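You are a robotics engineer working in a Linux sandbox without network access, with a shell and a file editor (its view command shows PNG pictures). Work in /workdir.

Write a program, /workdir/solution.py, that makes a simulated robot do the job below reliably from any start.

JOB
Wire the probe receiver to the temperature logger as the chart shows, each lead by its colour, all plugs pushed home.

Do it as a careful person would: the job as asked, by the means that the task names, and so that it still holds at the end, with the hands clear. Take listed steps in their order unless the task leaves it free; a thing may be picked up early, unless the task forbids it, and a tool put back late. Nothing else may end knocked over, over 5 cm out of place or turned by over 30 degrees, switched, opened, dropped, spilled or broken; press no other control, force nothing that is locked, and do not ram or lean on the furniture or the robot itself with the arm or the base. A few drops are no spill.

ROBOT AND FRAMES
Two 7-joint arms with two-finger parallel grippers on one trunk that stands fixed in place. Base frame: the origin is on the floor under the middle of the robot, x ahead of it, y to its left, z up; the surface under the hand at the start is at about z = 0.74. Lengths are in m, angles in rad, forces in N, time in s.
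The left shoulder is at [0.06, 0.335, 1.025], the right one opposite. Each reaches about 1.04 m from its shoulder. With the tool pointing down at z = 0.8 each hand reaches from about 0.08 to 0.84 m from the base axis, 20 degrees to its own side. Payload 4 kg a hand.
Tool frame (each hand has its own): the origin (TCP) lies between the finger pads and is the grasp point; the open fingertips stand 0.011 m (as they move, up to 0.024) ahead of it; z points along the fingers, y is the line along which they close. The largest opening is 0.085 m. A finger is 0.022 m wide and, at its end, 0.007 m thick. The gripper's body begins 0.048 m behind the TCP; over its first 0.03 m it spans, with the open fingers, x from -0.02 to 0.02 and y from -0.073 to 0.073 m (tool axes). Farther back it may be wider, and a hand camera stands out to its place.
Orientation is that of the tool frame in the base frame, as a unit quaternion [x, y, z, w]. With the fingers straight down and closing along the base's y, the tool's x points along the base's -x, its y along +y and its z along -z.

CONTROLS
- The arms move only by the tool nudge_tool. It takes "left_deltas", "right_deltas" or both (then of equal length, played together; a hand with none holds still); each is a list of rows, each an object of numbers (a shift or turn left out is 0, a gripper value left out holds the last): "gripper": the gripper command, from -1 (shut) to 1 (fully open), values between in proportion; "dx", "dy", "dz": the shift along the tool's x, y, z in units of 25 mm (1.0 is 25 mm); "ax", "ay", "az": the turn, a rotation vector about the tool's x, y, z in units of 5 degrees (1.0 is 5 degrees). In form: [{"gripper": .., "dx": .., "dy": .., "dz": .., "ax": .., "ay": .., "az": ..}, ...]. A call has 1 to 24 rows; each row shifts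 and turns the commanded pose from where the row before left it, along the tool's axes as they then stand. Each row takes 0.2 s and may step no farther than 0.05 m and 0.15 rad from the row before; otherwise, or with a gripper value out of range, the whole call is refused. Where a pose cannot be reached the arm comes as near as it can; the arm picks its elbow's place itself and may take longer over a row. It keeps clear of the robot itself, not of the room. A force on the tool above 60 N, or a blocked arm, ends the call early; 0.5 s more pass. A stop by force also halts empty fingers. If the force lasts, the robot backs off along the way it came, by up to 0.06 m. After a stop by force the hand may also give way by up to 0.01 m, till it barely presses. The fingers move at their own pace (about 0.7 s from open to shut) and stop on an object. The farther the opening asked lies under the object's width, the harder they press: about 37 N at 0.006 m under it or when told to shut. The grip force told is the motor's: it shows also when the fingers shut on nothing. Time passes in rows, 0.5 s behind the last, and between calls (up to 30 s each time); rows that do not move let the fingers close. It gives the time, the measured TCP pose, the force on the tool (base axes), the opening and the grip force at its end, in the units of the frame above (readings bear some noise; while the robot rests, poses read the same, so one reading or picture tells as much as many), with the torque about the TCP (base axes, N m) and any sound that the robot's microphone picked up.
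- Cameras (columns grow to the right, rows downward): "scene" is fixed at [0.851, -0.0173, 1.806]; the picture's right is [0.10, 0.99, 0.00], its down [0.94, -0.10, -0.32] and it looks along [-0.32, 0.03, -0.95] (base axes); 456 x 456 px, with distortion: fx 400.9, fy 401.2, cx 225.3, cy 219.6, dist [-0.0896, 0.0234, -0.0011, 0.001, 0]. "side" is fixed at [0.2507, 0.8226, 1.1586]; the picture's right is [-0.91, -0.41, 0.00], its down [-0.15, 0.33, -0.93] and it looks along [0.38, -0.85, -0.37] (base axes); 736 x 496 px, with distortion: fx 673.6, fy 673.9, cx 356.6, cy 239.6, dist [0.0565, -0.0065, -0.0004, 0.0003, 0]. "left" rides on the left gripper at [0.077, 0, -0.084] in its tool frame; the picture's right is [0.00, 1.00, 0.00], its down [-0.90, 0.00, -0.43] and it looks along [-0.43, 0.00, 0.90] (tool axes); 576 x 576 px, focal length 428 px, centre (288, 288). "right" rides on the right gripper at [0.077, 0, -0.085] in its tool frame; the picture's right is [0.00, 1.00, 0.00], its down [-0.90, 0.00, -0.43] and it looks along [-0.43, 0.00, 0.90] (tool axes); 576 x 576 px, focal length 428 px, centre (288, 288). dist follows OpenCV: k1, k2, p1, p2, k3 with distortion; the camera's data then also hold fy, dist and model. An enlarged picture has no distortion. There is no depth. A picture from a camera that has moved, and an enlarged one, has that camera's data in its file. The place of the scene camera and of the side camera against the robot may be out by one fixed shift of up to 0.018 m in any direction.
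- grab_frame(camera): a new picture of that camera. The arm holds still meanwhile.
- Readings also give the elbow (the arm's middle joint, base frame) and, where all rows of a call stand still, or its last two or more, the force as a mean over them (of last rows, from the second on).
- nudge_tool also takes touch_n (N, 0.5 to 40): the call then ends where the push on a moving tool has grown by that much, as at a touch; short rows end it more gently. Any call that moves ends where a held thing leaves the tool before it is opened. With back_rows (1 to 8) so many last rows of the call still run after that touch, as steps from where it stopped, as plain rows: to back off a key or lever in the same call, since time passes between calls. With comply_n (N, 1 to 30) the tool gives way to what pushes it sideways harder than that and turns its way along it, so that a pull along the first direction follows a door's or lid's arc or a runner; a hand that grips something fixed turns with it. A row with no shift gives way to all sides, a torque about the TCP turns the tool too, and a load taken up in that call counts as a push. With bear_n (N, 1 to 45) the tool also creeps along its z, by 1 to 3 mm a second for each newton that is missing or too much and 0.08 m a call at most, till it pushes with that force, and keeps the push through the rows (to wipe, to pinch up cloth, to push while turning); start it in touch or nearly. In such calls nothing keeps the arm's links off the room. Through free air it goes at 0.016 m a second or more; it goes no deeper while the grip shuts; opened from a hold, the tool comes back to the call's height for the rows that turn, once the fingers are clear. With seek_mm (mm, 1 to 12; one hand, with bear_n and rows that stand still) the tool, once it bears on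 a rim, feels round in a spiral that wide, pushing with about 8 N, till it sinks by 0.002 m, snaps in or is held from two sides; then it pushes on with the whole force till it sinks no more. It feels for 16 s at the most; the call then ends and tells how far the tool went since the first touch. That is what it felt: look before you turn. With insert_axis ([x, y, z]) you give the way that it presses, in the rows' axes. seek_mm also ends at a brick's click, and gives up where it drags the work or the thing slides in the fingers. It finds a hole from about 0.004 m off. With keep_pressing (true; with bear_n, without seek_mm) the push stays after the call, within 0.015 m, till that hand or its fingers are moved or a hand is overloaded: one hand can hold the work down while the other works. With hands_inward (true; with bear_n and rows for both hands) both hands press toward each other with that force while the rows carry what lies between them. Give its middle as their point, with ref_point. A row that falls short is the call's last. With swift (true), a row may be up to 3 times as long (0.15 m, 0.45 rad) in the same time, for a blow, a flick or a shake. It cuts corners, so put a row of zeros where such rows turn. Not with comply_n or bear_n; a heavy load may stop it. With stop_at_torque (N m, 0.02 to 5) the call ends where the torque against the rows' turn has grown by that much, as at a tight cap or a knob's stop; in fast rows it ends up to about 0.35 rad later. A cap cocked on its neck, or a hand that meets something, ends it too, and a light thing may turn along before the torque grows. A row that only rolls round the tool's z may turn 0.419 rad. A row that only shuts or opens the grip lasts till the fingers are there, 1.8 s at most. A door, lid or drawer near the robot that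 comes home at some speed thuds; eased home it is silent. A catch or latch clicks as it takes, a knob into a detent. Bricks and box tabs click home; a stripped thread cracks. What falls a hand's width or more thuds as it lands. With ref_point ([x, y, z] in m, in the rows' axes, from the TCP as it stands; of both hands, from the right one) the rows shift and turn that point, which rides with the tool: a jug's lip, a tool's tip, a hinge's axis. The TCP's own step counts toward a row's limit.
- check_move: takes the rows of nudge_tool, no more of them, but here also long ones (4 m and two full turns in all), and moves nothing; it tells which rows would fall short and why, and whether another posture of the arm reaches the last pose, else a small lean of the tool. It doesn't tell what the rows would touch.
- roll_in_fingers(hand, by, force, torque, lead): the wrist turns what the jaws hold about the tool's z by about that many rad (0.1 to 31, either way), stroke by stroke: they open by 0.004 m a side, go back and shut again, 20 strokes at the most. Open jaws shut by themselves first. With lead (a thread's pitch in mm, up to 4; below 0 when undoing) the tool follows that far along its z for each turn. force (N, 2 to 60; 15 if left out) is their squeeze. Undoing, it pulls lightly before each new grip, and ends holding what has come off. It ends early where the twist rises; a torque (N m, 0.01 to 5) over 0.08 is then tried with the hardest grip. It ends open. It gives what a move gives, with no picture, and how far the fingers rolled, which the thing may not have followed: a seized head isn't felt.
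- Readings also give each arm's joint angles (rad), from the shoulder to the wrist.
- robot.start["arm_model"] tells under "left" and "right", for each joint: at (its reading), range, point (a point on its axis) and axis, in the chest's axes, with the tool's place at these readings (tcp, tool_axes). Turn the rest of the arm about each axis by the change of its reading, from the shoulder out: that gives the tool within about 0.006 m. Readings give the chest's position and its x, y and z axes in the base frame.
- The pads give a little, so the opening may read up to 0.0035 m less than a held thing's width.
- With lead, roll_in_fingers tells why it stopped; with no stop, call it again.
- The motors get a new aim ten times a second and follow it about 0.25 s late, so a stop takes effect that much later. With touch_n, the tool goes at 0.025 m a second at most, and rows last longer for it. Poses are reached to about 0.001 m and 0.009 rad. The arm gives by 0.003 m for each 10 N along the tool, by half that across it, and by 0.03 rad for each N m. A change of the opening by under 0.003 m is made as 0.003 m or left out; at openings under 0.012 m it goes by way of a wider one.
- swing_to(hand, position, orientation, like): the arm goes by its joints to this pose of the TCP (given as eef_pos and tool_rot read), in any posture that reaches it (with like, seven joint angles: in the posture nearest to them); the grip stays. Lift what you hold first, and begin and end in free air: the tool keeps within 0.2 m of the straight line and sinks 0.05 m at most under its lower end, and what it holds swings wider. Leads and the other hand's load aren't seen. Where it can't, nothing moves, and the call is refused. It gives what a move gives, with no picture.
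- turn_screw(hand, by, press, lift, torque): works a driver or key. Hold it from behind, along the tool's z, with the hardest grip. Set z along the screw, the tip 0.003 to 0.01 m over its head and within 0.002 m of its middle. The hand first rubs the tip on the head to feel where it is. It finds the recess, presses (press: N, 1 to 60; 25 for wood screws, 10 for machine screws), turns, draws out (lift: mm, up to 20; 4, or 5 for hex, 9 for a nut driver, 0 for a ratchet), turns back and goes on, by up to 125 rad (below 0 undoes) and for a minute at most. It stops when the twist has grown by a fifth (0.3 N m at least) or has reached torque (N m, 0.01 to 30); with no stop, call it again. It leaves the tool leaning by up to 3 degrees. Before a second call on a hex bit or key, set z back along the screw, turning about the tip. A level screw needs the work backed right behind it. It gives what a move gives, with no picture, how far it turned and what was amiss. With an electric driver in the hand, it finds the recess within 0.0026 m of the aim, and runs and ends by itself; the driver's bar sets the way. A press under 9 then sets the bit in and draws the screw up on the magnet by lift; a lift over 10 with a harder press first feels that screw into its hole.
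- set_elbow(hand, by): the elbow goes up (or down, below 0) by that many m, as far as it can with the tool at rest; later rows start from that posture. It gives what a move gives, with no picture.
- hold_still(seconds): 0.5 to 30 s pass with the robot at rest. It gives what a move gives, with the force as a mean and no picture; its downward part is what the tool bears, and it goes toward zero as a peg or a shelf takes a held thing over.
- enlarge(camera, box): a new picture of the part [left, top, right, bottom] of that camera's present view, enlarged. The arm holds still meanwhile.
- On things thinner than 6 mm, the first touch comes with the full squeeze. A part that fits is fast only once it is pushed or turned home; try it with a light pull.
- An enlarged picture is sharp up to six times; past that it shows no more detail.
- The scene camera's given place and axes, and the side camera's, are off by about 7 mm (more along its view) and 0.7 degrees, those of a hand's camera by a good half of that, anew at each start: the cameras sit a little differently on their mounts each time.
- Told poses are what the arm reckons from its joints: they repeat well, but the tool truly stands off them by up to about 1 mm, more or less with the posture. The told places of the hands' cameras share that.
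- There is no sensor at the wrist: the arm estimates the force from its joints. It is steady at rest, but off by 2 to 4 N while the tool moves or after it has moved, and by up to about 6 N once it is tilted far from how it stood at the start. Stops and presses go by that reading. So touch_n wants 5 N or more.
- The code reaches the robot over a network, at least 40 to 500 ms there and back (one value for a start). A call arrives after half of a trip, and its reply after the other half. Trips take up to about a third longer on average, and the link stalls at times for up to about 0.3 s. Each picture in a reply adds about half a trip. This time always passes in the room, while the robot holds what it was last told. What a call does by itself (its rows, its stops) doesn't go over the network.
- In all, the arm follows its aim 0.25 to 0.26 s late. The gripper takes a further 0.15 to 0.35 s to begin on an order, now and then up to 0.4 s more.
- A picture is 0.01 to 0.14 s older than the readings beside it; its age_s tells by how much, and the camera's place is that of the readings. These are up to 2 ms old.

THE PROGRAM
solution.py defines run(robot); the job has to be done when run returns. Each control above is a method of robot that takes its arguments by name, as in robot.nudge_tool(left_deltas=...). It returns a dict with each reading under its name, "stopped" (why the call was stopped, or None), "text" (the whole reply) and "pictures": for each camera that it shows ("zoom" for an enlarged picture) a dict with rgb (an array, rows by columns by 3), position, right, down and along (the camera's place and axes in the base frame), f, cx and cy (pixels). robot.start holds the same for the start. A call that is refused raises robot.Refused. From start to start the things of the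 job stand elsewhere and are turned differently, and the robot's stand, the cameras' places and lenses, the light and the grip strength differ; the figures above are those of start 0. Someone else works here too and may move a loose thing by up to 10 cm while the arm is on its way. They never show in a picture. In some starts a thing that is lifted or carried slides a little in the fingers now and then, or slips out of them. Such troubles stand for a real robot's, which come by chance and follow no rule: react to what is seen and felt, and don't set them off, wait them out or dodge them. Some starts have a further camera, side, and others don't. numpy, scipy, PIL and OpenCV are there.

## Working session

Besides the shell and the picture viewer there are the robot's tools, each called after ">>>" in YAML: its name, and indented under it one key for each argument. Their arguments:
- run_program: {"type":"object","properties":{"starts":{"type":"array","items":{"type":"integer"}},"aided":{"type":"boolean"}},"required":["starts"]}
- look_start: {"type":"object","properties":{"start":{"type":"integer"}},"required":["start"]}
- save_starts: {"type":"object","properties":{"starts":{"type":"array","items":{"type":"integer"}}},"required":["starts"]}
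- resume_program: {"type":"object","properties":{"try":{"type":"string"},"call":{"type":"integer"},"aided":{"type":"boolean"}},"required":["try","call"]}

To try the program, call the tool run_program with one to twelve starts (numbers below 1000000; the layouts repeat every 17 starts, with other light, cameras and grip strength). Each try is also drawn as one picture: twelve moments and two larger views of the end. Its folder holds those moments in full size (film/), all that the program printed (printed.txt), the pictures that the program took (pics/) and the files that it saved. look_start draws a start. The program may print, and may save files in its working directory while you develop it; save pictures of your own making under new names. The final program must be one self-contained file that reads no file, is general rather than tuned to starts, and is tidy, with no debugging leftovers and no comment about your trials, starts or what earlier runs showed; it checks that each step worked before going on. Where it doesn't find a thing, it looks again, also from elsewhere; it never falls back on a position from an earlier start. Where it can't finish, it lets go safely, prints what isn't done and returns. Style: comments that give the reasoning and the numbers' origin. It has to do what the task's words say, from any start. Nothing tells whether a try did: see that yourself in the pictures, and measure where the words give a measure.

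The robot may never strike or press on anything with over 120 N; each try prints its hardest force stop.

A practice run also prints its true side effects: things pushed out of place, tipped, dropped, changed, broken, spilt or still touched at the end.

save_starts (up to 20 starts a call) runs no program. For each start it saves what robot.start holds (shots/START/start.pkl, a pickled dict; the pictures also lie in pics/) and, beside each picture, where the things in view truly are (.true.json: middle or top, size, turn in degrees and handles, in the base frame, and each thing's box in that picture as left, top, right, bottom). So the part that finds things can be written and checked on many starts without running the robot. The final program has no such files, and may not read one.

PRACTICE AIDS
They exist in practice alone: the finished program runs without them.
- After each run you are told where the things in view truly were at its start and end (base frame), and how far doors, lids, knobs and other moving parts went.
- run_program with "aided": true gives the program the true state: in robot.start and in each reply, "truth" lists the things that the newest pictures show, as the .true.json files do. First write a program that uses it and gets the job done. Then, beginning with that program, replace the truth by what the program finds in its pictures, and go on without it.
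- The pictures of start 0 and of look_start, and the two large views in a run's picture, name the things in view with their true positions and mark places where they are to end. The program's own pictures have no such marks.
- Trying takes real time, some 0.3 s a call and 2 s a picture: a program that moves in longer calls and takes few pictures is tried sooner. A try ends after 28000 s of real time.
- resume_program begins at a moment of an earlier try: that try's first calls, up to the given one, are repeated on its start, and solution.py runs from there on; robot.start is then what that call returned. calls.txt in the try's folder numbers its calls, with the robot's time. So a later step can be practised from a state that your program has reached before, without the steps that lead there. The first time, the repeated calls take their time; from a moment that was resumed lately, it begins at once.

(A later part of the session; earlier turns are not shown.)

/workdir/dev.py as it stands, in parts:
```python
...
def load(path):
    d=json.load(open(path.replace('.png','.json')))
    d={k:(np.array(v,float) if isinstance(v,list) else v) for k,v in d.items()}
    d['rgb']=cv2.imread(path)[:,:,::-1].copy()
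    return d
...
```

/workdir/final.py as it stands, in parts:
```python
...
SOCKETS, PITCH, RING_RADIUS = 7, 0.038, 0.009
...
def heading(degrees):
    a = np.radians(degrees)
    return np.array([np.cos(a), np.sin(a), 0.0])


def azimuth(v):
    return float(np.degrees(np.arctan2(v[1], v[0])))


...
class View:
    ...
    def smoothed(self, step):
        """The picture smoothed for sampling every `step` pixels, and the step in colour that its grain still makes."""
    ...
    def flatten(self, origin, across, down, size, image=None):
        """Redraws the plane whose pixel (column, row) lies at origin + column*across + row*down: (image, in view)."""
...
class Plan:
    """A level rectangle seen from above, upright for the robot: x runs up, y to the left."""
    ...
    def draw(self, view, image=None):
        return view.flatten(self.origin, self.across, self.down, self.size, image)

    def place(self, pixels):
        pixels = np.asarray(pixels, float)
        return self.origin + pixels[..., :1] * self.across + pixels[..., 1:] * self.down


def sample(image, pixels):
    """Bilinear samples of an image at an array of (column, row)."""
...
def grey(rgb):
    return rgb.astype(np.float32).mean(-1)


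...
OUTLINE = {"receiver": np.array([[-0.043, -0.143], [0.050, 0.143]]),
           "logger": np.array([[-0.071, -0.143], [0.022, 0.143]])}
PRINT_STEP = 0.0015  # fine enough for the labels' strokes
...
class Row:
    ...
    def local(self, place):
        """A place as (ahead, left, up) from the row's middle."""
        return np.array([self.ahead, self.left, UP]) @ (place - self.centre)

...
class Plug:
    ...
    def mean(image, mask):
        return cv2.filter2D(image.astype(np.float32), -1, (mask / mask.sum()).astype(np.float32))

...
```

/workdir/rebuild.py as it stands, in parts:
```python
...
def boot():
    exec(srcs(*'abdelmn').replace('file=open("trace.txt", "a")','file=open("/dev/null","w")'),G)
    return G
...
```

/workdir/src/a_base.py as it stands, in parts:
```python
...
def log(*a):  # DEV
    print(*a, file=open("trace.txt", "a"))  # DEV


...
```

```bash
cd /workdir && cat > cand.py <<'P'
def top_print(view, row, box, margin=0.0):
    low, high = OUTLINE[box] + [[-margin], [margin]]
    corner = row.centre + high[0] * row.ahead + high[1] * row.left
    size = tuple(int(round(length / PRINT_STEP)) for length in (high - low)[::-1])
    pixels = PRINT_STEP * view.K[0, 0] / np.linalg.norm(row.centre - view.position)
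    flat, seen = view.flatten(corner, -PRINT_STEP * row.left, -PRINT_STEP * row.ahead, size, view.smoothed(max(0.7, 0.3 * pixels))[0])
    image = np.log(grey(flat) + 10)
    detail = np.clip(image - cv2.GaussianBlur(image, (0, 0), 3), -0.2, 0.2)
    return detail * cv2.erode(seen.astype(np.uint8), np.ones((9, 9), np.uint8))

def by_print(view, row, k, box, known_print, half=0.03, margin=0.015):
    aside = OUTLINE[box][1, 1] - PRINT_STEP * np.arange(known_print.shape[1]) - row.local(row.sockets[k])[1]
    near = known_print * (abs(aside) < half)
    score = cv2.matchTemplate(top_print(view, row, box, margin), near.astype(np.float32), cv2.TM_CCORR) / np.square(near).sum()
    _, match, _, pixel = cv2.minMaxLoc(cv2.resize(score, None, fx=9, fy=9, interpolation=cv2.INTER_CUBIC))
    left, ahead = margin - PRINT_STEP * (np.array(pixel) - 4) / 9
    return row.sockets[k] + ahead * row.ahead + left * row.left, match

def by_arc(view, row, k, box, known_print=None, reach=0.012):
    socket = row.sockets[k]
    plan = Plan(socket[:2] - reach - 0.012, socket[:2] + reach + 0.012, socket[2], 0.0003)
    pixels = plan.step * view.K[0, 0] / np.linalg.norm(socket - view.position)
    image = np.log(grey(plan.draw(view, view.smoothed(max(0.7, 0.5 * pixels))[0])[0]) + 10)
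    image = cv2.GaussianBlur(image, (0, 0), 1)
    toward = azimuth(view.position - socket)
    centres = np.stack(np.meshgrid(np.arange(40, image.shape[1] - 40), np.arange(40, image.shape[0] - 40)), -1)
    score = 0
    for angle in toward + np.linspace(-90, 90, 25):
        d = heading(angle); spoke = -np.array([d[1], d[0]]) / plan.step
        step = sample(image, centres + spoke * (RING_RADIUS - 0.0007)) - sample(image, centres + spoke * (RING_RADIUS + 0.0007))
        score = score + np.tanh((1 if box == "logger" else -1) * step / 0.4) / 25
    _, match, _, pixel = cv2.minMaxLoc(score)
    return plan.place(np.array(pixel) + 40), match
P
cat > t26.py <<'P'
from rebuild import *
from multiprocessing import Pool
g=boot();exec(open('cand.py').read(),g)
def one(r):
    cam=g['Camera'](dict(rgb=np.ones((576,576,3))));cam.gain,cam.mount=r['cam']
    v=g['View'](load(r['file']),cam);row=g['Row'](*r['row']);s=row.sockets[r['k']];o={}
    for name in('by_print','by_arc'):
        p,m=g[name](v,row,r['k'],r['box'],r['print']);plug,gap=g['fit_seated'](v,p,r['colour'])
        o[name]=(*((p-s)*1000)[:2],m,gap*1000,plug.score)
    return o
if __name__=='__main__':
    R=pickle.load(open('seated.pkl','rb'))
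    with Pool(2) as P: O=P.map(one,R,10)
    pickle.dump(O,open('seated_out.pkl','wb'))
    home=[i for i,r in enumerate(R) if r['run'][:3]=='041' and r['gap']<2]
    for h in('left','right'):
        I=[i for i in home if R[i]['hand']==h]
        print(h,len(I),'old gap',np.percentile([R[i]['gap'] for i in I],[0,5,50,95,100]).round(1))
        for n in('by_print','by_arc'):
            A=np.array([O[i][n] for i in I]);print('  ',n,'gap',np.percentile(A[:,3],[0,5,50,95,100]).round(1),'match',np.percentile(A[:,2],[0,5,50,100]).round(2),'score',np.percentile(A[:,4],[0,5,50]).round(2),'shift',A[:,:2].mean(0).round(1),A[:,:2].std(0).round(1))
    for r,o in zip(R,O):
        if r['gap']>1.2 or r['score']<0.5 or abs(o['by_print'][3])>1.3 or abs(o['by_arc'][3])>1.3: print(r['file'][5:],r['hand'],r['colour'],r['gap'],r['score'],r['snapped'],'| P',np.round(o['by_print'],2),'| A',np.round(o['by_arc'],2))
P
time OMP_NUM_THREADS=1 python t26.py
```

```text
left 84 old gap [-1.1 -0.7 -0.1  0.4  0.7]
   by_print gap [-0.7 -0.6 -0.1  0.4  0.5] match [0.53 0.59 0.7  0.86] score [0.88 0.95 0.97] shift [0.1 0.1] [0.3 0.6]
   by_arc gap [-0.8 -0.6 -0.2  0.4  0.5] match [0.88 0.9  0.91 0.93] score [0.87 0.94 0.97] shift [ 0.  -0.1] [0.3 0.6]
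right 84 old gap [-0.9 -0.6  0.1  0.7  1. ]
   by_print gap [-0.6 -0.5  0.1  0.7  6.6] match [0.12 0.2  0.3  0.52] score [0.17 0.9  0.97] shift [0.1 0.1] [0.8 1.8]
   by_arc gap [-0.4 -0.2  0.2  0.8  0.9] match [0.87 0.9  0.92 0.95] score [0.88 0.91 0.97] shift [-0.4  0. ] [0.6 0.2]
022_start103/pics/363_zoom.png right yellow 1.7 0.98 True | P [-0.5  -0.01  0.23  1.93  0.98] | A [-0.6  -0.3   0.93  1.84  0.98]
022_start105/pics/446_zoom.png left purple -0.1 0.65 True | P [-0.01  0.17  0.19 -0.01  0.65] | A [-12.    10.8    0.41   5.07   0.17]
022_start105/pics/450_zoom.png right purple 0.1 0.94 True | P [-4.43 15.15  0.07 -1.72  0.19] | A [ 0.   -0.9   0.55 -0.08  0.09]
022_start7/pics/286_zoom.png left yellow 1.6 0.97 True | P [-0.97  3.77  0.42 -7.43  0.57] | A [ 4.5  11.4   0.33 -5.98  0.59]
022_start7/pics/290_zoom.png right yellow 5.5 0.13 False | P [ 3.51  5.27  0.03 -3.98  0.07] | A [-8.7  12.    0.26 -3.24  0.18]
022_start7/pics/369_zoom.png left white -0.5 0.96 True | P [-1.26  2.37  0.44 -4.12  0.44] | A [11.7  -7.8   0.52 10.07  0.39]
022_start7/pics/372_zoom.png right white 1.0 0.35 False | P [  8.34 -11.6    0.07  11.76   0.43] | A [ -6.3  -11.7    0.07  13.38   0.29]
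022_start7/pics/465_zoom.png left blue -0.4 0.98 True | P [ -0.89   2.34   0.39 -10.23   0.55] | A [ 5.1  12.    0.4  -7.64  0.64]
022_start7/pics/468_zoom.png right blue 3.7 0.22 False | P [10.28 -9.37  0.08  3.69  0.11] | A [ -8.4  -10.2    0.17   7.46   0.11]
024_start103/pics/180_zoom.png right yellow 1.3 0.97 True | P [-0.34  0.16  0.23  1.35  0.97] | A [-0.6   0.    0.91  1.49  0.97]
024_start103/pics/324_zoom.png right blue 1.4 0.97 True | P [ 0.17 -0.16  0.26  1.3   0.97] | A [0.   0.   0.94 1.53 0.97]
024_start103/pics/395_zoom.png right purple 2.4 0.98 True | P [-0.17 -0.    0.27  2.5   0.98] | A [-0.6   0.    0.8   2.63  0.98]
024_start105/pics/415_zoom.png right purple -0.8 0.9 True | P [-1.51 -1.66  0.15 -0.46  0.9 ] | A [-11.1  -11.7    0.48   2.56   0.13]
024_start105/pics/546_zoom.png left red 1.3 0.97 True | P [0.   0.   0.61 1.34 0.97] | A [0.   0.3  0.8  1.41 0.97]
024_start106/pics/354_zoom.png left purple 1.9 0.94 True | P [-0.01  0.17  0.62  2.08  0.94] | A [0.   0.   0.88 2.07 0.94]
024_start15/pics/163_zoom.png right yellow 7.9 0.97 False | P [0.33 0.17 0.56 7.86 0.97] | A [-0.3   0.    0.92  7.97  0.97]
026_start1/pics/999_zoom.png left blue 2.6 0.97 False | P [ 1.48 -1.03  0.68  2.04  0.98] | A [ 1.5  -0.9   0.7   2.06  0.98]
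026_start1/pics/1013_zoom.png left blue 3.1 0.12 True | P [ 5.86 -6.14  0.69  2.07  0.98] | A [ 6.   -5.7   0.66  2.16  0.98]
026_start1/pics/1111_zoom.png left purple -0.4 0.07 False | P [ 4.14 -4.19  0.53 10.6   0.68] | A [-6.6  -9.    0.4   9.35  0.17]
026_start3/pics/912_zoom.png right blue -0.2 0.97 True | P [11.84  2.49  0.13 -2.33  0.74] | A [ 0.    0.3   0.67 -0.24  0.97]
026_start5/pics/242_zoom.png right yellow 2.4 0.89 True | P [ 0.67 -0.16  0.3   2.3   0.89] | A [5.4  4.8  0.75 1.44 0.86]
026_start5/pics/256_zoom.png right yellow 2.5 0.89 False | P [1.   0.   0.21 2.21 0.89] | A [4.5  6.3  0.74 9.05 0.15]
026_start5/pics/270_zoom.png right yellow 2.3 0.89 False | P [ 1.   -0.16  0.23  2.12  0.89] | A [4.2  6.6  0.76 8.34 0.15]
026_start5/pics/1019_zoom.png left blue 2.3 0.97 False | P [0.17 0.   0.57 2.27 0.97] | A [0.3  0.   0.53 2.27 0.97]
026_start5/pics/1032_zoom.png left blue 2.1 0.97 True | P [0.33 0.17 0.57 2.12 0.97] | A [0.3  0.3  0.53 2.17 0.97]
026_start5/pics/1045_zoom.png left blue 2.5 0.97 False | P [ 1.17 -0.32  0.57  2.43  0.97] | A [ 1.5  -0.6   0.54  2.42  0.97]
026_start5/pics/1059_zoom.png left blue 2.1 0.96 False | P [ 1.17 -0.32  0.6   1.88  0.97] | A [ 1.2  -0.6   0.52  1.81  0.97]
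027_start1/pics/352_zoom.png left white 5.2 0.46 False | P [ 1.29 -2.03  0.81  8.22  0.87] | A [ 0.9  -1.8   0.85  8.25  0.88]
027_start1/pics/469_zoom.png left blue 7.0 0.97 False | P [ 1.47 -1.2   0.82  6.53  0.97] | A [ 1.5  -0.9   0.84  6.69  0.97]
027_start106/pics/351_zoom.png left white 3.3 0.61 False | P [ 4.68 -0.35  0.42  3.02  0.89] | A [ 4.5  -0.9   0.58  3.03  0.9 ]
027_start106/pics/365_zoom.png left white 3.4 0.58 True | P [ 4.7  -1.01  0.38  2.68  0.88] | A [-7.8   3.3   0.46 -0.24  0.41]
027_start106/pics/378_zoom.png left white 3.2 0.61 False | P [ 4.88 -1.34  0.38  2.87  0.88] | A [-7.8   3.    0.47 -0.34  0.37]
027_start106/pics/392_zoom.png left white 3.8 0.57 False | P [ 4.7  -0.85  0.42  3.08  0.88] | A [-8.1   3.3   0.47  0.24  0.49]
027_start106/pics/1058_zoom.png left blue 2.3 0.46 False | P [1.67 0.09 0.38 2.34 0.46] | A [ 1.5  -0.3   0.31  2.18  0.46]
027_start2/pics/642_zoom.png right orange -0.1 0.97 True | P [-2.82 -0.41  0.21  1.4   0.94] | A [-0.6   0.    0.94  0.4   0.97]
027_start5/pics/542_zoom.png right purple 3.7 0.96 False | P [-0.83 -0.17  0.35  3.85  0.96] | A [-1.2   0.    0.93  3.88  0.96]
027_start7/pics/521_zoom.png right white 3.2 0.66 True | P [1.17 0.03 0.26 2.82 0.67] | A [ -2.7  -11.1    0.5   13.34   0.2 ]
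027_start7/pics/536_zoom.png right white 2.9 0.66 False | P [1.   0.03 0.25 2.62 0.68] | A [ 9.9  -0.6   0.47 -0.14  0.63]
027_start7/pics/550_zoom.png right white 3.3 0.7 False | P [0.82 0.52 0.26 3.13 0.7 ] | A [-8.1  -6.9   0.49 14.71  0.25]
027_start7/pics/565_zoom.png right white 2.8 0.67 False | P [0.83 0.19 0.25 2.47 0.69] | A [-7.8  -3.9   0.47  5.17  0.5 ]
027_start7/pics/1127_zoom.png left yellow 4.2 0.21 False | P [ 2.66 -0.54  0.25  7.14  0.27] | A [-5.7  -1.2   0.39 12.58  0.1 ]
041_start17/pics/347_zoom.png right blue -0.4 0.96 True | P [ 4.68 16.08  0.12  6.64  0.17] | A [-0.3   0.    0.9  -0.21  0.96]
041_start26/pics/184_zoom.png right yellow 6.3 0.94 True | P [-0.33 -0.    0.27  6.48  0.94] | A [-0.3   0.    0.95  6.46  0.94]
real	0m55.392s
user	1m46.005s
sys	0m2.445s
```

```bash
cd /workdir && ls && md5sum solution.py final.py && wc -l src/*.py final.py && cat src/n_job.py
```

```text
__pycache__
at.py
body.txt
build.sh
cand.py
dev.py
ed.py
endsheet.py
entries.py
exp1.py
final.py
final_044.py
fs.sh
kin0.py
last.py
lib0.py
lint.py
mkprobe.py
p1.txt
pics
probe.py
rebuild.py
res.py
runs
seated.pkl
seated_out.pkl
shots
sm.sh
solution.py
src
src_old022
src_old024
src_old025
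src_old026
src_old028
src_old044
start0
state590866.pkl
strip.py
t1.py
t10.py
t11.py
t12.py
t13.py
t14.py
t15.py
t16.py
t17.py
t18.py
t19.py
t2.py
t20.py
t21.py
t22.py
t23.py
t24.py
t25.py
t26.py
t3.py
t4.py
t5.py
t6.py
t7.py
t8.py
t9.py
tr.sh
v
zs.py
42b692fa77995146016f0ed4450ff4a4  solution.py
42b692fa77995146016f0ed4450ff4a4  final.py
   179 src/a_base.py
   158 src/b_sockets.py
   311 src/d_plugs.py
    87 src/e_chart.py
    87 src/l_holds.py
    84 src/l_k_bench.py
   148 src/m_arm.py
   773 src/n_job.py
  1696 final.py
  3523 total


# ---------------------------------------------------------------- the job

# The left hand serves the receiver from its left end, as the chart stands behind it, and the right hand the logger
# from the front. Headings are in degrees: at the sockets from the box's own, at the station from the robot's.
BOX = {"left": "receiver", "right": "logger"}
SOCKET_HEADING = {"left": 90, "right": 180}
STATION_HEADING = {"left": 78, "right": 184}
# The headings between which a hand can hold a hanging lead without meeting the other arm, and its lean there.
HOLDING = {"left": (-100, 10, -10), "right": (110, 210, 0)}
# With its rolling joints at zero an arm can turn the hand equally far either way.
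POSTURE = [0, 0.44, 0, 1.24, 0, 1.07, 0]
EMPTY = 0.009  # fingers closer than this hold no plug, which is 0.014 m wide
LOOPS_Z = TABLE_Z + 0.2  # the wired leads arch up to about 0.18 m over the table
Grasp = namedtuple("Grasp", "doubt hand plug crosswise")


class Trouble(Exception):
    """A step did not work out."""


class Caught(Exception):
    """A hand cannot move any more without dragging the boxes along."""


def rest_pose(hand):
    """Clear of everything, with the camera on the hand's own half of the table."""
    return eye_pose(np.array([0.68, 0.31 * SIDE[hand], TABLE_Z]), 0, -22, 0.45)


class Job:
    def __init__(self, robot):
        self.robot, self.arms = robot, Arms(robot)
        self.bench = None
        self.station = None  # the place on the table over which leads are handed over
        self.colour = None  # of the lead in hand
        self.tried = []  # where picks of this lead began
        self.takers = []  # the hands that have tried to take its hanging plug
        self.held = {}  # {hand: its plug, in the tool's frame}
        self.snapped = set()  # the hands whose plugs were heard to snap in
        self.offsets = {hand: [np.zeros(3)] for hand in HANDS}  # where pins went in, from where the sockets were seen
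        self.done = []  # DEV

    def go(self, paths, slack=0.002, **options):
        """Moves, and raises Trouble unless the hands end within `slack` of their goals with their plugs."""
        arrived = self.arms.move(paths, **options)
        if any(self.arms.width(hand) < EMPTY for hand in self.held):
            raise Trouble("a plug left the fingers")
        if self.arms.reading["stopped"]:
            raise Trouble("a move was stopped")
        if not arrived and any(self.arms.miss(hand, path[-1]) > slack for hand, path in paths.items()):
            raise Trouble("a pose is out of reach")

    def park(self, hands):
        self.go({hand: [rest_pose(hand)] for hand in hands}, slack=np.inf, opening=WIDE_OPEN)
        # Rows let the elbow drift, which would in the end run a joint into its stop.
        for hand in hands:
            if abs(np.subtract(self.arms.reading[hand + "_joint angles"], POSTURE)).max() > 0.3:
                self.arms.swing(hand, rest_pose(hand), POSTURE)

    # ---- looking over the bench

    def survey(self, shift):
        """Measures both rows of sockets and the cameras' mounts, and reads the chart; `shift` varies the views."""
        arms, z, rings = self.arms, TABLE_Z + BOX_HEIGHT, []

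        def sight(hand, pose):
            self.go({hand: [within_reach(hand, pose)]}, slack=0.1)
            view = arms.look(hand)
            rings.extend(find_rings(view, middle[:2] - (0.18, 0.3), middle[:2] + (0.18, 0.3), z))
            return view

        # The first pictures say roughly where to look; failing that, it is the middle of the arms' reach.
        first = [View(self.robot.start["pictures"][hand], arms.cameras[hand]) for hand in HANDS]
        seen = [ring for view in first for ring in find_rings(view, (0.4, -0.35), (0.85, 0.35), z)]
        places = [ring.place for ring in seen if ring.box == "logger"]
        middle = (np.median(places, 0) + [0.02, 0, 0] if len(places) > 3 else np.array([0.6, 0, z])) + shift
        for hand in HANDS:
            arms.swing(hand, rest_pose(hand), POSTURE)
        tops = [sight("left", eye_pose(middle, 0, -10, 0.33 + np.linalg.norm(shift)))]
        rows = {box: whole_row([ring for ring in rings if ring.box == box]) for box in BOX.values()}
        if None in rows.values():
            raise Trouble("a row of sockets is not wholly in view")
        # Views at different headings and leans tell a mounting error from the boxes' place.
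        middle = (rows["logger"].centre + rows["receiver"].centre) / 2
        tops.append(sight("left", eye_pose(middle, 90, 0, 0.30)))
        sight("left", eye_pose(middle, 90, LEAN, 0.24))
        self.park(["left"])
        tops.append(sight("right", eye_pose(middle, 20, -20, 0.32)))
        tops.append(sight("right", eye_pose(middle, 100, -8, 0.30)))
        sight("right", eye_pose(middle, 180, 0, 0.30))
        # Two views of the chart, so that the fingers hide no line in both.
        charts = [sight("right", (middle + [-0.09, y, 0.18] + shift / 2, tool_axes(180, LEAN + 3))) for y in (0, -0.07)]
        sight("right", eye_pose(middle, 180, LEAN, 0.24))
        self.turn_back(middle)
        rows = adjust(rings, rows, list(arms.cameras.values()))
        log("ROWS", [(r.centre.tolist(), float(r.yaw)) for r in rows.values()], "MOUNT", [c.mount.tolist() for c in arms.cameras.values()])  # DEV
        if not sightings_agree(rings, rows):
            raise Trouble("a box was moved between the views")
        for view in tops + charts:
            view.correct()
        lines = [line for view in charts for line in chart_lines(view, rows["receiver"])]
        wiring = read_chart(lines, {box: [socket_labels(view, rows[box], box) for view in tops] for box in rows})
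        log(wiring)  # DEV
        if wiring is None:
            raise Trouble("the chart cannot be read")
        prints = {box: np.median([top_print(view, rows[box], box) for view in tops], 0) for box in rows}
        self.bench = Bench(rows, prints, wiring)

    def turn_back(self, middle):
        """Takes the right hand halfway between its rest and its views from the front, where it has room to turn."""
        self.go({"right": [within_reach("right", eye_pose(middle - [0.05, 0.15, 0], 100, 0, 0.36))]}, slack=0.1)

    def look_at_boxes(self, least=SHIFT):
        """Finds the boxes anew with the left hand's camera; with a lead in the hands, the right one keeps near."""
        look = within_reach("left", eye_pose(self.bench.middle, 90, 5, 0.4))
        paths = {"left": [look]}
        if self.held:
            paths["right"] = [(look[0] + [-0.17, -0.12, -0.02], tool_axes(175, LEAN))]
        self.go(paths, slack=0.05, step=0.025)
        self.bench.follow(self.arms.look("left"), least)

    def overview(self):
        """Parks the hands and gives their pictures, after making sure where the boxes stand."""
        self.park(HANDS)
        views = [self.arms.look(hand) for hand in HANDS]
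        if not self.bench.unmoved(views):
            self.look_at_boxes()
            self.park(["left"])
        return views

    def show(self, what, plug):  # DEV
        t = [x for x in self.arms.last_truth or [] if x["name"] == self.colour + " plug"]  # DEV
        t = min(t, key=lambda x: np.linalg.norm(x["centre"] - plug.centre), default=None)  # DEV
        mid = plug.centre + 0.003 * plug.axis  # DEV
        log(what, self.colour, plug.centre, plug.axis, "tilt %.1f roll %.0f score %.2f" % (np.degrees(np.arccos(-plug.axis[2])), azimuth(plug.axes[:, 0]) % 90, plug.score), t and ("TRUE", ((mid - t["centre"]) * 1000).round(1), t["yaw"], t.get("tilt")))  # DEV

    def fault(self, name, hand=None):  # DEV
        if not FAULTS or (self.colour, "once") in self.__dict__.setdefault("faulted", []):  # DEV
            return False  # DEV
        seed = int(self.robot.start["left_eef_pos"][0] * 1e4)  # DEV
        what = FAULTS[(seed + len(self.done)) % len(FAULTS)].split()  # DEV
        if what[0] != name:  # DEV
            return False  # DEV
        self.faulted.append((self.colour, "once"))  # DEV
        hand = what[1] if what[1:] else hand  # DEV
        log("FAULT", self.arms.reading["clock"], what, hand)  # DEV
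        if hand:  # DEV
            self.arms.grip([hand], 0.03)  # DEV
            self.robot.hold_still(seconds=0.5)  # DEV
            self.arms.grip([hand], 0)  # DEV
            raise Trouble("injected slip")  # DEV
        return True  # DEV

    # ---- picking a lead up

    def grasps(self, plug):
        """The possible ways to pick a plug up, each with a measure of what speaks against it."""
        if plug.score < SEEN or self.bench.clearance(plug.centre) < 0.005:
            return
        failures = sum(np.linalg.norm(plug.centre - place) < 0.015 for place in self.tried)
        for crosswise in (False, True):
            pose = pick_pose(plug, crosswise)
            hand = min(HANDS, key=lambda hand: np.linalg.norm(reach(hand, pose)))
            arm, room = reach(hand, pose), self.bench.room(pose)
            # The wrist cannot bend far enough to come from behind a plug that points at its shoulder.
            if room > 0 and 0.3 < np.linalg.norm(arm) < 0.72 and (crosswise or unit(arm) @ plug.axis > -0.2):
                # A crosswise hold costs a second hand-over; 0.01 m of room or a score of 0.75 counts as much.
                doubt = 0.3 * crosswise + 30 * max(0.02 - room, 0) + 2 * max(0.9 - plug.score, 0)
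                doubt += 0.25 * failures + 2.5 * np.linalg.norm(self.bench.berth(pose))
                yield Grasp(doubt, hand, plug, crosswise)

    def find(self):
        """The best grasp on the lead; while there is only a doubtful one, the table's edges are searched too."""
        left, right = self.overview()
        self.station = self.bench.free_station()
        plugs = lying_plugs(left, self.colour, (0.3, 0), (1.05, 0.65))
        plugs += lying_plugs(right, self.colour, (0.3, -0.65), (1.05, 0))
        further = [(0.42, 0.1), (0.42, -0.1), (0.85, 0.38), (0.85, -0.38), (0.45, 0.38), (0.45, -0.38)]
        while True:
            grasps = sorted((grasp for plug in plugs for grasp in self.grasps(plug)), key=lambda grasp: grasp.doubt)
            for g in grasps[:4]:  # DEV
                if g.plug.score > 0.5: self.show("LYING %.2f %s %s room %.3f" % (g.doubt, g.hand, "cross" if g.crosswise else "along", self.bench.room(pick_pose(g.plug, g.crosswise))), g.plug)  # DEV
            if grasps and (grasps[0].doubt < 0.7 or not further):
                return grasps[0]
            if not further:
                raise Trouble("no plug of the lead is to be seen")
            x, y = further.pop(0)
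            hand = "left" if y > 0 else "right"
            self.go({hand: [eye_pose(np.array([x, y, TABLE_Z]), 0, -25 if x > 0.6 else -10, 0.4)]}, slack=0.1)
            plugs += lying_plugs(self.arms.look(hand), self.colour, (x - 0.25, y - 0.27), (x + 0.25, y + 0.27))
            self.park([hand])

    def pick(self):
        arms = self.arms
        _, hand, plug, crosswise = self.find()
        self.tried.append(plug.centre)
        if self.fault("moved"):  # DEV
            plug = Plug(plug.centre + [-0.03, 0.05 * SIDE[hand], 0], plug.axes)  # DEV
        # Near wired leads the hand comes down wide of them and slides in low, so that no finger enters a loop.
        wide = self.bench.berth(pick_pose(plug, crosswise))
        log("   berth", wide)  # DEV
        above = shifted(backed(pick_pose(plug, crosswise), 0.05), 0.04 * UP + wide)
        self.go({hand: [shifted(above, 0.12 * UP), above]}, slack=0.02, opening=0.04)
        plug = fit_lying(arms.look(hand, plug.centre), plug, self.colour, spread=(-0.004, 0, 0.004))
        self.show("CLOSE", plug)  # DEV
        if plug.score < SEEN:
            raise Trouble("the plug is no longer there")
        pose = pick_pose(plug, crosswise)
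        # 5 mm of play a side covers the plug's place and still keeps neighbouring cords out of the jaws.
        self.go({hand: [shifted(pose, 0.025 * UP + wide), shifted(pose, 0.02 * UP)]}, step=0.015, opening=0.024)
        self.go({hand: [pose]}, step=0.004, touch_n=10)
        arms.grip([hand], 0)
        if abs(arms.width(hand) - 2 * BODY[0]) > 0.0015:
            raise Trouble("the fingers missed the plug")
        self.held[hand] = plug.into(arms.pose(hand))
        free = shifted(pose, self.bench.way_out(plug))
        if self.bench.room(free) < 0.005:
            free = pose
        log("   way out", free[0] - pose[0])  # DEV
        # From 0.016 m up the fingers pass over other plugs.
        path = [shifted(pose, 0.016 * UP), shifted(free, 0.03 * UP), shifted(free, 0.05 * UP + self.bench.berth(free))]
        self.go({hand: path}, slack=0.02, step=0.012)
        if not crosswise:
            self.measure_held(hand)

    def measure_held(self, hand):
        pose = self.arms.pose(hand)
        view = self.arms.look(hand, self.held[hand].out_of(pose).centre, 0.036)
        self.held[hand] = fit_held(view, pose, self.held[hand], self.colour)
        held = self.held[hand]  # DEV
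        log("HELD", hand, "in tool", (held.centre * 1000).round(1), "tip", (held.tip * 1000).round(1), "angle %.1f" % lean_of(held), "clear %.1f" % (1000 * (BODY[2] - (FINGER_CORNERS[1] - held.centre) @ held.axis)), "score %.2f" % held.score, "width", self.arms.width(hand), fit_for_socket(held))  # DEV

    # ---- handing the other plug over

    def hang_over(self, hand, place, axes):
        """Hangs the lead with its free pin 0.03 m over that place; gives the pose in which the pin would touch."""
        held, (position, now) = self.held[hand], self.arms.pose(hand)
        touching, upright = hanging_pose(held, axes, place), tool_axes(yaw_of(now))
        high = touching[0][2] + 0.09  # the free pin then clears the plugs that stand in the boxes
        # The hand is set upright before it turns: leaning outward, its wrist would be out of reach.
        if position[2] > LOOPS_Z:
            self.go({hand: [(np.r_[touching[0][:2], min(position[2], high)], upright)]}, slack=0.05, step=0.02)
        elif np.linalg.norm((position - place)[:2]) < 0.12:
            self.go({hand: [(touching[0] - 0.06 * UP, upright)]}, slack=0.02, step=0.02)
< truncated lines 328-566 >
...t_boxes()
            self.skim_in(wary=False)
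        for hand in HANDS:
            self.measure_held(hand)
        if not all(map(fit_for_socket, self.held.values())):
            raise Trouble("a plug has slid in the fingers")
        for hand in HANDS:
            self.enter(hand)

    def push_home(self, hand):
        """Raises the push in steps up to the 45 N that a plug may take, until it is home or slides in the fingers."""
        arms, given = self.arms, np.zeros(3)
        for force in (13, 18, 23, 28, 33, 39, 45):
            # The snap comes 3 mm short of the bottom, so one more step follows it.
            last = hand in self.snapped
            # A leaning hand is thrust sideways by its own push; giving way keeps the box from sliding.
            aside = 0.0005 * arms.force(hand) * [1, 1, 0]
            given += aside
            self.press(hand, force, aside)
            self.note("PUSH %d" % force, hand)  # DEV
            # The pin is 0.014 m long; what seems to go beyond that is sliding.
            if last or self.pin(hand)[2] < -0.017:
                break
        # The arm has given by 0.15 mm a newton at least. A light push stays, so that the plug is never pulled.
        arms.move({hand: [shifted(arms.pose(hand), 0.00015 * (force - 4) * UP - given)]})
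        self.press(hand, 4)
        self.note("RELAX", hand)  # DEV

    def note(self, what, hand):  # DEV
        r = self.arms.reading  # DEV
        log(what, hand, r["clock"], "tip", (self.pin(hand) * 1000).round(1), "F", r[hand + "_wrist_force"], "grip", r[hand + "_grip_force"], "SNAP" if "snap" in r["text"] else "", r["stopped"] or "")  # DEV

    def release(self, hand):
        """Lets go of a standing plug; opened by 0.026 m, the fingers still pass between the neighbouring ones."""
        self.held.pop(hand, None)
        self.arms.grip([hand], 0.026)
        self.go({hand: [backed(self.arms.pose(hand), 0.04)]}, slack=0.02, step=0.012)

    def confirm_home(self, hand):
        """Looks at a released plug; while it stands proud, it is gripped afresh and pushed again."""
        arms, socket = self.arms, self.socket(hand)
        # The gap is seen to about 1 mm; a plug that has been pushed twice gets the benefit of the doubt.
        for allowed in (0.0013, 0.002, HOME_GAP, HOME_GAP):
            plug, gap = fit_seated(arms.look(hand, socket + BODY[2] * UP), socket, self.colour)
            log("SEATED", hand, "gap %.1f score %.2f" % (gap * 1000, plug.score), ((plug.centre - socket) * 1000).round(1), hand in self.snapped)  # DEV
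            if plug.score < SEEN:
                # Where cords hide the plug, its snap has to tell; before that it stands 3 mm proud.
                gap = 0 if hand in self.snapped else 0.003
                plug = Plug.along(socket + (BODY[2] + gap) * UP, -UP, heading(0))
            if gap < allowed:
                return
            self.go({hand: [hold_pose(plug, heading(yaw_of(arms.pose(hand)[1])))]}, step=0.008)
            arms.grip([hand], 0)
            if arms.width(hand) > EMPTY:
                self.held[hand] = plug.into(arms.pose(hand))
                self.snapped.discard(hand)
                self.push_home(hand)
            self.release(hand)

    def seat(self, hand):
        self.push_home(hand)
        self.release(hand)
        self.attempt(self.confirm_home, hand)

    def leave(self, hand, **options):
        """Takes an empty hand out the way it came; tells whether it got away, and if not returns to where it was."""
        # The new loop leans on the left hand, which therefore first steps aside.
        begin, aside = self.arms.pose(hand), (hand == "left") * 0.03 * self.bench.rows["receiver"].ahead
        clear, out = shifted(backed(begin, 0.015), aside + 0.01 * UP), heading(yaw_of(begin[1]))
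        self.arms.move({hand: [clear, shifted(clear, 0.06 * out + 0.02 * UP)]}, step=0.012, **options)
        held_back = self.arms.reading["stopped"]
        log("LEAVE", hand, self.colour, self.arms.reading["clock"], self.arms.pose(hand)[0] - begin[0], self.arms.force(hand), held_back)  # DEV
        if held_back: self.robot.grab_frame(camera="scene")  # DEV
        self.go({hand: [begin if held_back else shifted(clear, 0.07 * out + 0.1 * UP)]}, slack=0.03, step=0.02)
        return not held_back

    def lift_loop(self):
        """Lifts the new loop off the left hand's knuckle by its logger end; tells whether that hand then got away."""
        hovering, front = self.socket_pose("right", 0.03), 0.05 * heading(self.socket_heading("right"))
        # That high, the cord passes over the knuckle; the plugs are then under 0.2 m apart, so it is not taut.
        lifted = shifted(hovering, front + 0.06 * UP - 0.02 * self.bench.rows["logger"].left)
        self.go({"right": [hovering, lifted]}, slack=0.04, step=(0.006, 0.012))
        self.robot.grab_frame(camera="scene")  # DEV
        free = self.leave("left", touch_n=10)
        self.go({"right": [shifted(hovering, front), hovering]}, slack=0.004, step=0.012)
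        self.sight_socket("right")
        self.measure_held("right")
        self.enter("right")
        return free

    def seat_plugs(self):
        """Pushes both plugs home, the left one first, and takes the hands away.

        The loop may have fallen behind a knuckle of the left hand. So that hand leaves while the other plug can
        still be lifted, and stops at a pull of 6 N: clear of the force reading's error, too little to drag a box.
        """
        self.bench.wired.append(self.colour)
        self.seat("left")
        free = self.leave("left", touch_n=6) or self.lift_loop()
        self.seat("right")
        self.leave("right")
        if not free:
            raise Caught(f"the {self.colour} lead is caught on the left hand")
        # Each hand is back on its own side before it turns, or the wrists would meet.
        self.go({"left": [(np.array([0.6, 0.25, 1.02]), tool_axes(70, 10))],
                 "right": [(np.array([0.48, -0.22, 1.02]), tool_axes(120, 10))]}, slack=0.05)
        self.robot.grab_frame(camera="scene")  # DEV

    # ---- when something goes wrong

    def attempt(self, step, *arguments):
        """Tells whether a step worked."""
        try:
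            step(*arguments)
            return True
        except (Trouble, self.robot.Refused) as trouble:  # DEV
            log("TROUBLE", self.arms.reading["clock"], step.__name__, trouble)  # DEV
            self.troubles = getattr(self, "troubles", 0) + 1  # DEV
            if self.troubles > 30:  # DEV
                raise SystemExit("too many troubles")  # DEV
            return False  # DEV
        except (Trouble, self.robot.Refused):
            return False

    def withdraw(self, hand):
        """Opens an empty hand and takes it to its own side: round a hanging lead if there is one, else upward."""
        arms = self.arms
        arms.grip([hand], 0.035)
        pose, (side, gate) = backed(arms.pose(hand), 0.04), self.way_in(hand)
        under_other = arms.pose(OTHER[hand])[0][2] > pose[0][2] + 0.1
        if self.held and under_other and np.linalg.norm((pose[0] - self.station)[:2]) < 0.15:
            path = [pose, shifted(pose, 0.04 * heading(yaw_of(pose[1]))), gate, side]
        else:
            up = shifted(pose, max(LOOPS_Z + 0.04 - pose[0][2], 0) * UP)
            path = [pose, shifted(up, [0, 0.05 * SIDE[hand], 0]), (np.r_[side[0][:2], up[0][2]], side[1])]
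        self.go({hand: path}, slack=np.inf, step=0.025)

    def regroup(self, at_boxes=False):
        """Notes what is still held, takes empty hands out of the way and a held lead clear of the boxes."""
        arms = self.arms
        for hand in HANDS:  # DEV
            arms.look(hand)  # DEV
        self.robot.grab_frame(camera="scene")  # DEV
        if self.held:
            arms.grip(self.held, 0)
            self.held = {hand: plug for hand, plug in self.held.items() if arms.width(hand) > EMPTY}
        for hand in HANDS:
            if hand not in self.held and arms.miss(hand, rest_pose(hand)) > 0.02:
                self.withdraw(hand)
                self.park([hand])
        if at_boxes and len(self.held) == 2:
            self.rise()
            self.carry_to_front()
        elif at_boxes and self.held:
            # Straight up by the lead's length, which draws its loose end out from between the loops.
            (hand,) = self.held
            position, axes = arms.pose(hand)
            self.go({hand: [within_reach(hand, (np.r_[position[:2], LOOPS_Z + 0.3], axes))]}, slack=0.1, step=0.015)
            self.robot.grab_frame(camera="scene")  # DEV

    def let_go(self):
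        """Leaves the lead on the table and the hands empty."""
        if len(self.held) == 2:
            self.attempt(self.put_down, "left")
            self.attempt(self.regroup)
        if len(self.held) == 1:
            self.attempt(self.lay_down, *self.held)
        self.held = {}
        self.attempt(self.regroup)

    # ---- the whole

    def next_step(self, failures):
        """(step, argument...) for the lead as it is now held; after three failures, a step back for a fresh hold."""
        stuck = failures >= 3
        if not self.held:
            return (self.pick,)
        if len(self.held) == 1:
            (holder,) = self.held
            return (self.lay_down, holder) if stuck else (self.take_hanging, OTHER[holder])
        poor = [hand for hand in self.held if stuck or not fit_for_socket(self.held[hand])]
        return (self.put_down, poor[0]) if poor else (self.set_in,)

    def wire(self, colour):
        """Three steps do it when all goes well; 20 leave room for several fresh beginnings."""
        self.colour, self.tried, self.takers = colour, [], []
        failures = 0
        for _ in range(20):
            self.save()  # DEV
            step = self.next_step(failures)
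            log("STEP", self.arms.reading["clock"], step[0].__name__, step[1:])  # DEV
            at_boxes, hands = step == (self.set_in,), len(self.held)
            if self.attempt(*step):
                failures = 0
                if at_boxes:
                    if not self.attempt(self.seat_plugs):
                        self.held = {}
                        self.attempt(self.regroup)
                    return
                continue
            if not self.attempt(self.regroup, at_boxes):
                self.attempt(self.regroup, at_boxes)
            # After a slip, the step that follows is a new one and has not failed yet.
            failures = failures + 1 if len(self.held) == hands else 0
            if failures > 4:
                break
        self.let_go()

    def wire_all(self):
        """From right to left along the receiver, so that the left hand always leans over empty sockets."""
        bench, failures = self.bench, 0
        # A lead that would not go gets a second turn, when no other lies in its way any more. After three
        # failures running something is amiss that further handling would only make worse.
        for colour in 2 * sorted(bench.wiring, key=lambda colour: -bench.wiring[colour]["receiver"]):
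            if colour not in bench.wired and failures < 3:
                log("=====", colour, self.arms.reading["clock"])  # DEV
                self.wire(colour)
                self.done.append(colour)  # DEV
                failures = 0 if colour in bench.wired else failures + 1

    def inspect(self, missing):
        """Strikes each (colour, box) that is seen home off the list; a plug that loops hide shows in another view."""
        # Seen at a slant, a box that has crept by 3 mm would make its plugs seem to stand as much proud.
        self.park(HANDS)
        self.look_at_boxes(least=0)
        self.park(["left"])
        middle = self.bench.middle
        self.turn_back(middle)
        for y, yaw in ((-0.06, 180), (0.06, 180), (0, 150), (0, 200)):
            self.go({"right": [within_reach("right", eye_pose(middle + [0, y, 0], yaw, 20, 0.32))]}, slack=0.1)
            view = self.arms.look("right")
            for colour, box in list(missing):
                plug, gap = fit_seated(view, self.bench.socket(colour, box), colour)
                log("FINAL", colour, box, "gap %.1f score %.2f" % (1000 * gap, plug.score))  # DEV
                if plug.score > CLEARLY_SEEN and gap < HOME_GAP:
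                    missing.remove((colour, box))
            if not missing:
                break
        self.turn_back(middle)

    def run(self):
        shifts = np.array([[0, 0, 0], [-1, 1, 0], [1, -1, 0], [-1, -1, 0], [1.5, 1.5, 0]]) * 0.04
        if self.restore(): shifts = []  # DEV
        for shift in shifts:
            if self.attempt(self.survey, shift):
                break
            self.attempt(self.park, HANDS)
        if self.bench is None:
            print("Not done: no lead is wired, as the sockets or the chart could not be made out.")
            return
        try:
            self.wire_all()
        except Caught as caught:
            print(f"Not done: {caught}, and only these are plugged in: {', '.join(self.bench.wired)}.")
            return
        missing = [(colour, box) for colour in self.bench.wiring for box in BOX.values()]
        self.save()  # DEV
        self.attempt(self.inspect, missing)
        self.attempt(self.park, HANDS)
        for colour, box in missing:
            print(f"Not done: the {colour} plug is not seen home in the {box}.")
        if not missing:
            print("All leads are wired as the chart shows.")

    def save(self):  # DEV
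        import pickle  # DEV
        b = self.bench  # DEV
        state = dict(rows={k: (*r.centre, r.yaw) for k, r in b.rows.items()}, wiring=b.wiring, prints=b.prints, station=self.station, done=self.done,  # DEV
                     held={h: (p.centre, p.axes, p.score) for h, p in self.held.items()}, cameras={h: (c.gain, c.mount) for h, c in self.arms.cameras.items()})  # DEV
        pickle.dump(state, open("state_%.1f.pkl" % self.arms.reading["clock"], "wb"))  # DEV
        log("STATE", "%.1f" % self.arms.reading["clock"], list(self.held))  # DEV

    def restore(self):  # DEV
        import pickle  # DEV
        if self.robot.start["clock"] == 0:  # DEV
            return False  # DEV
        state = pickle.loads(RESUME)  # DEV
        self.bench = Bench({b: Row(*v) for b, v in state["rows"].items()}, state["prints"], state["wiring"])  # DEV
        self.station, self.done, self.bench.wired = state["station"], state["done"], list(state["done"])  # DEV
        self.held = {h: Plug(*v) for h, v in state["held"].items()}  # DEV
        for h, (gain, mount) in state["cameras"].items():  # DEV
            self.arms.cameras[h].gain, self.arms.cameras[h].mount = gain, mount  # DEV
        return True  # DEV


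def run(robot):
    if robot.start["clock"] > 0:  # DEV
        robot.start["pictures"] = {h: {"rgb": np.ones((576, 576, 3))} for h in HANDS}  # DEV
    Job(robot).run()
```

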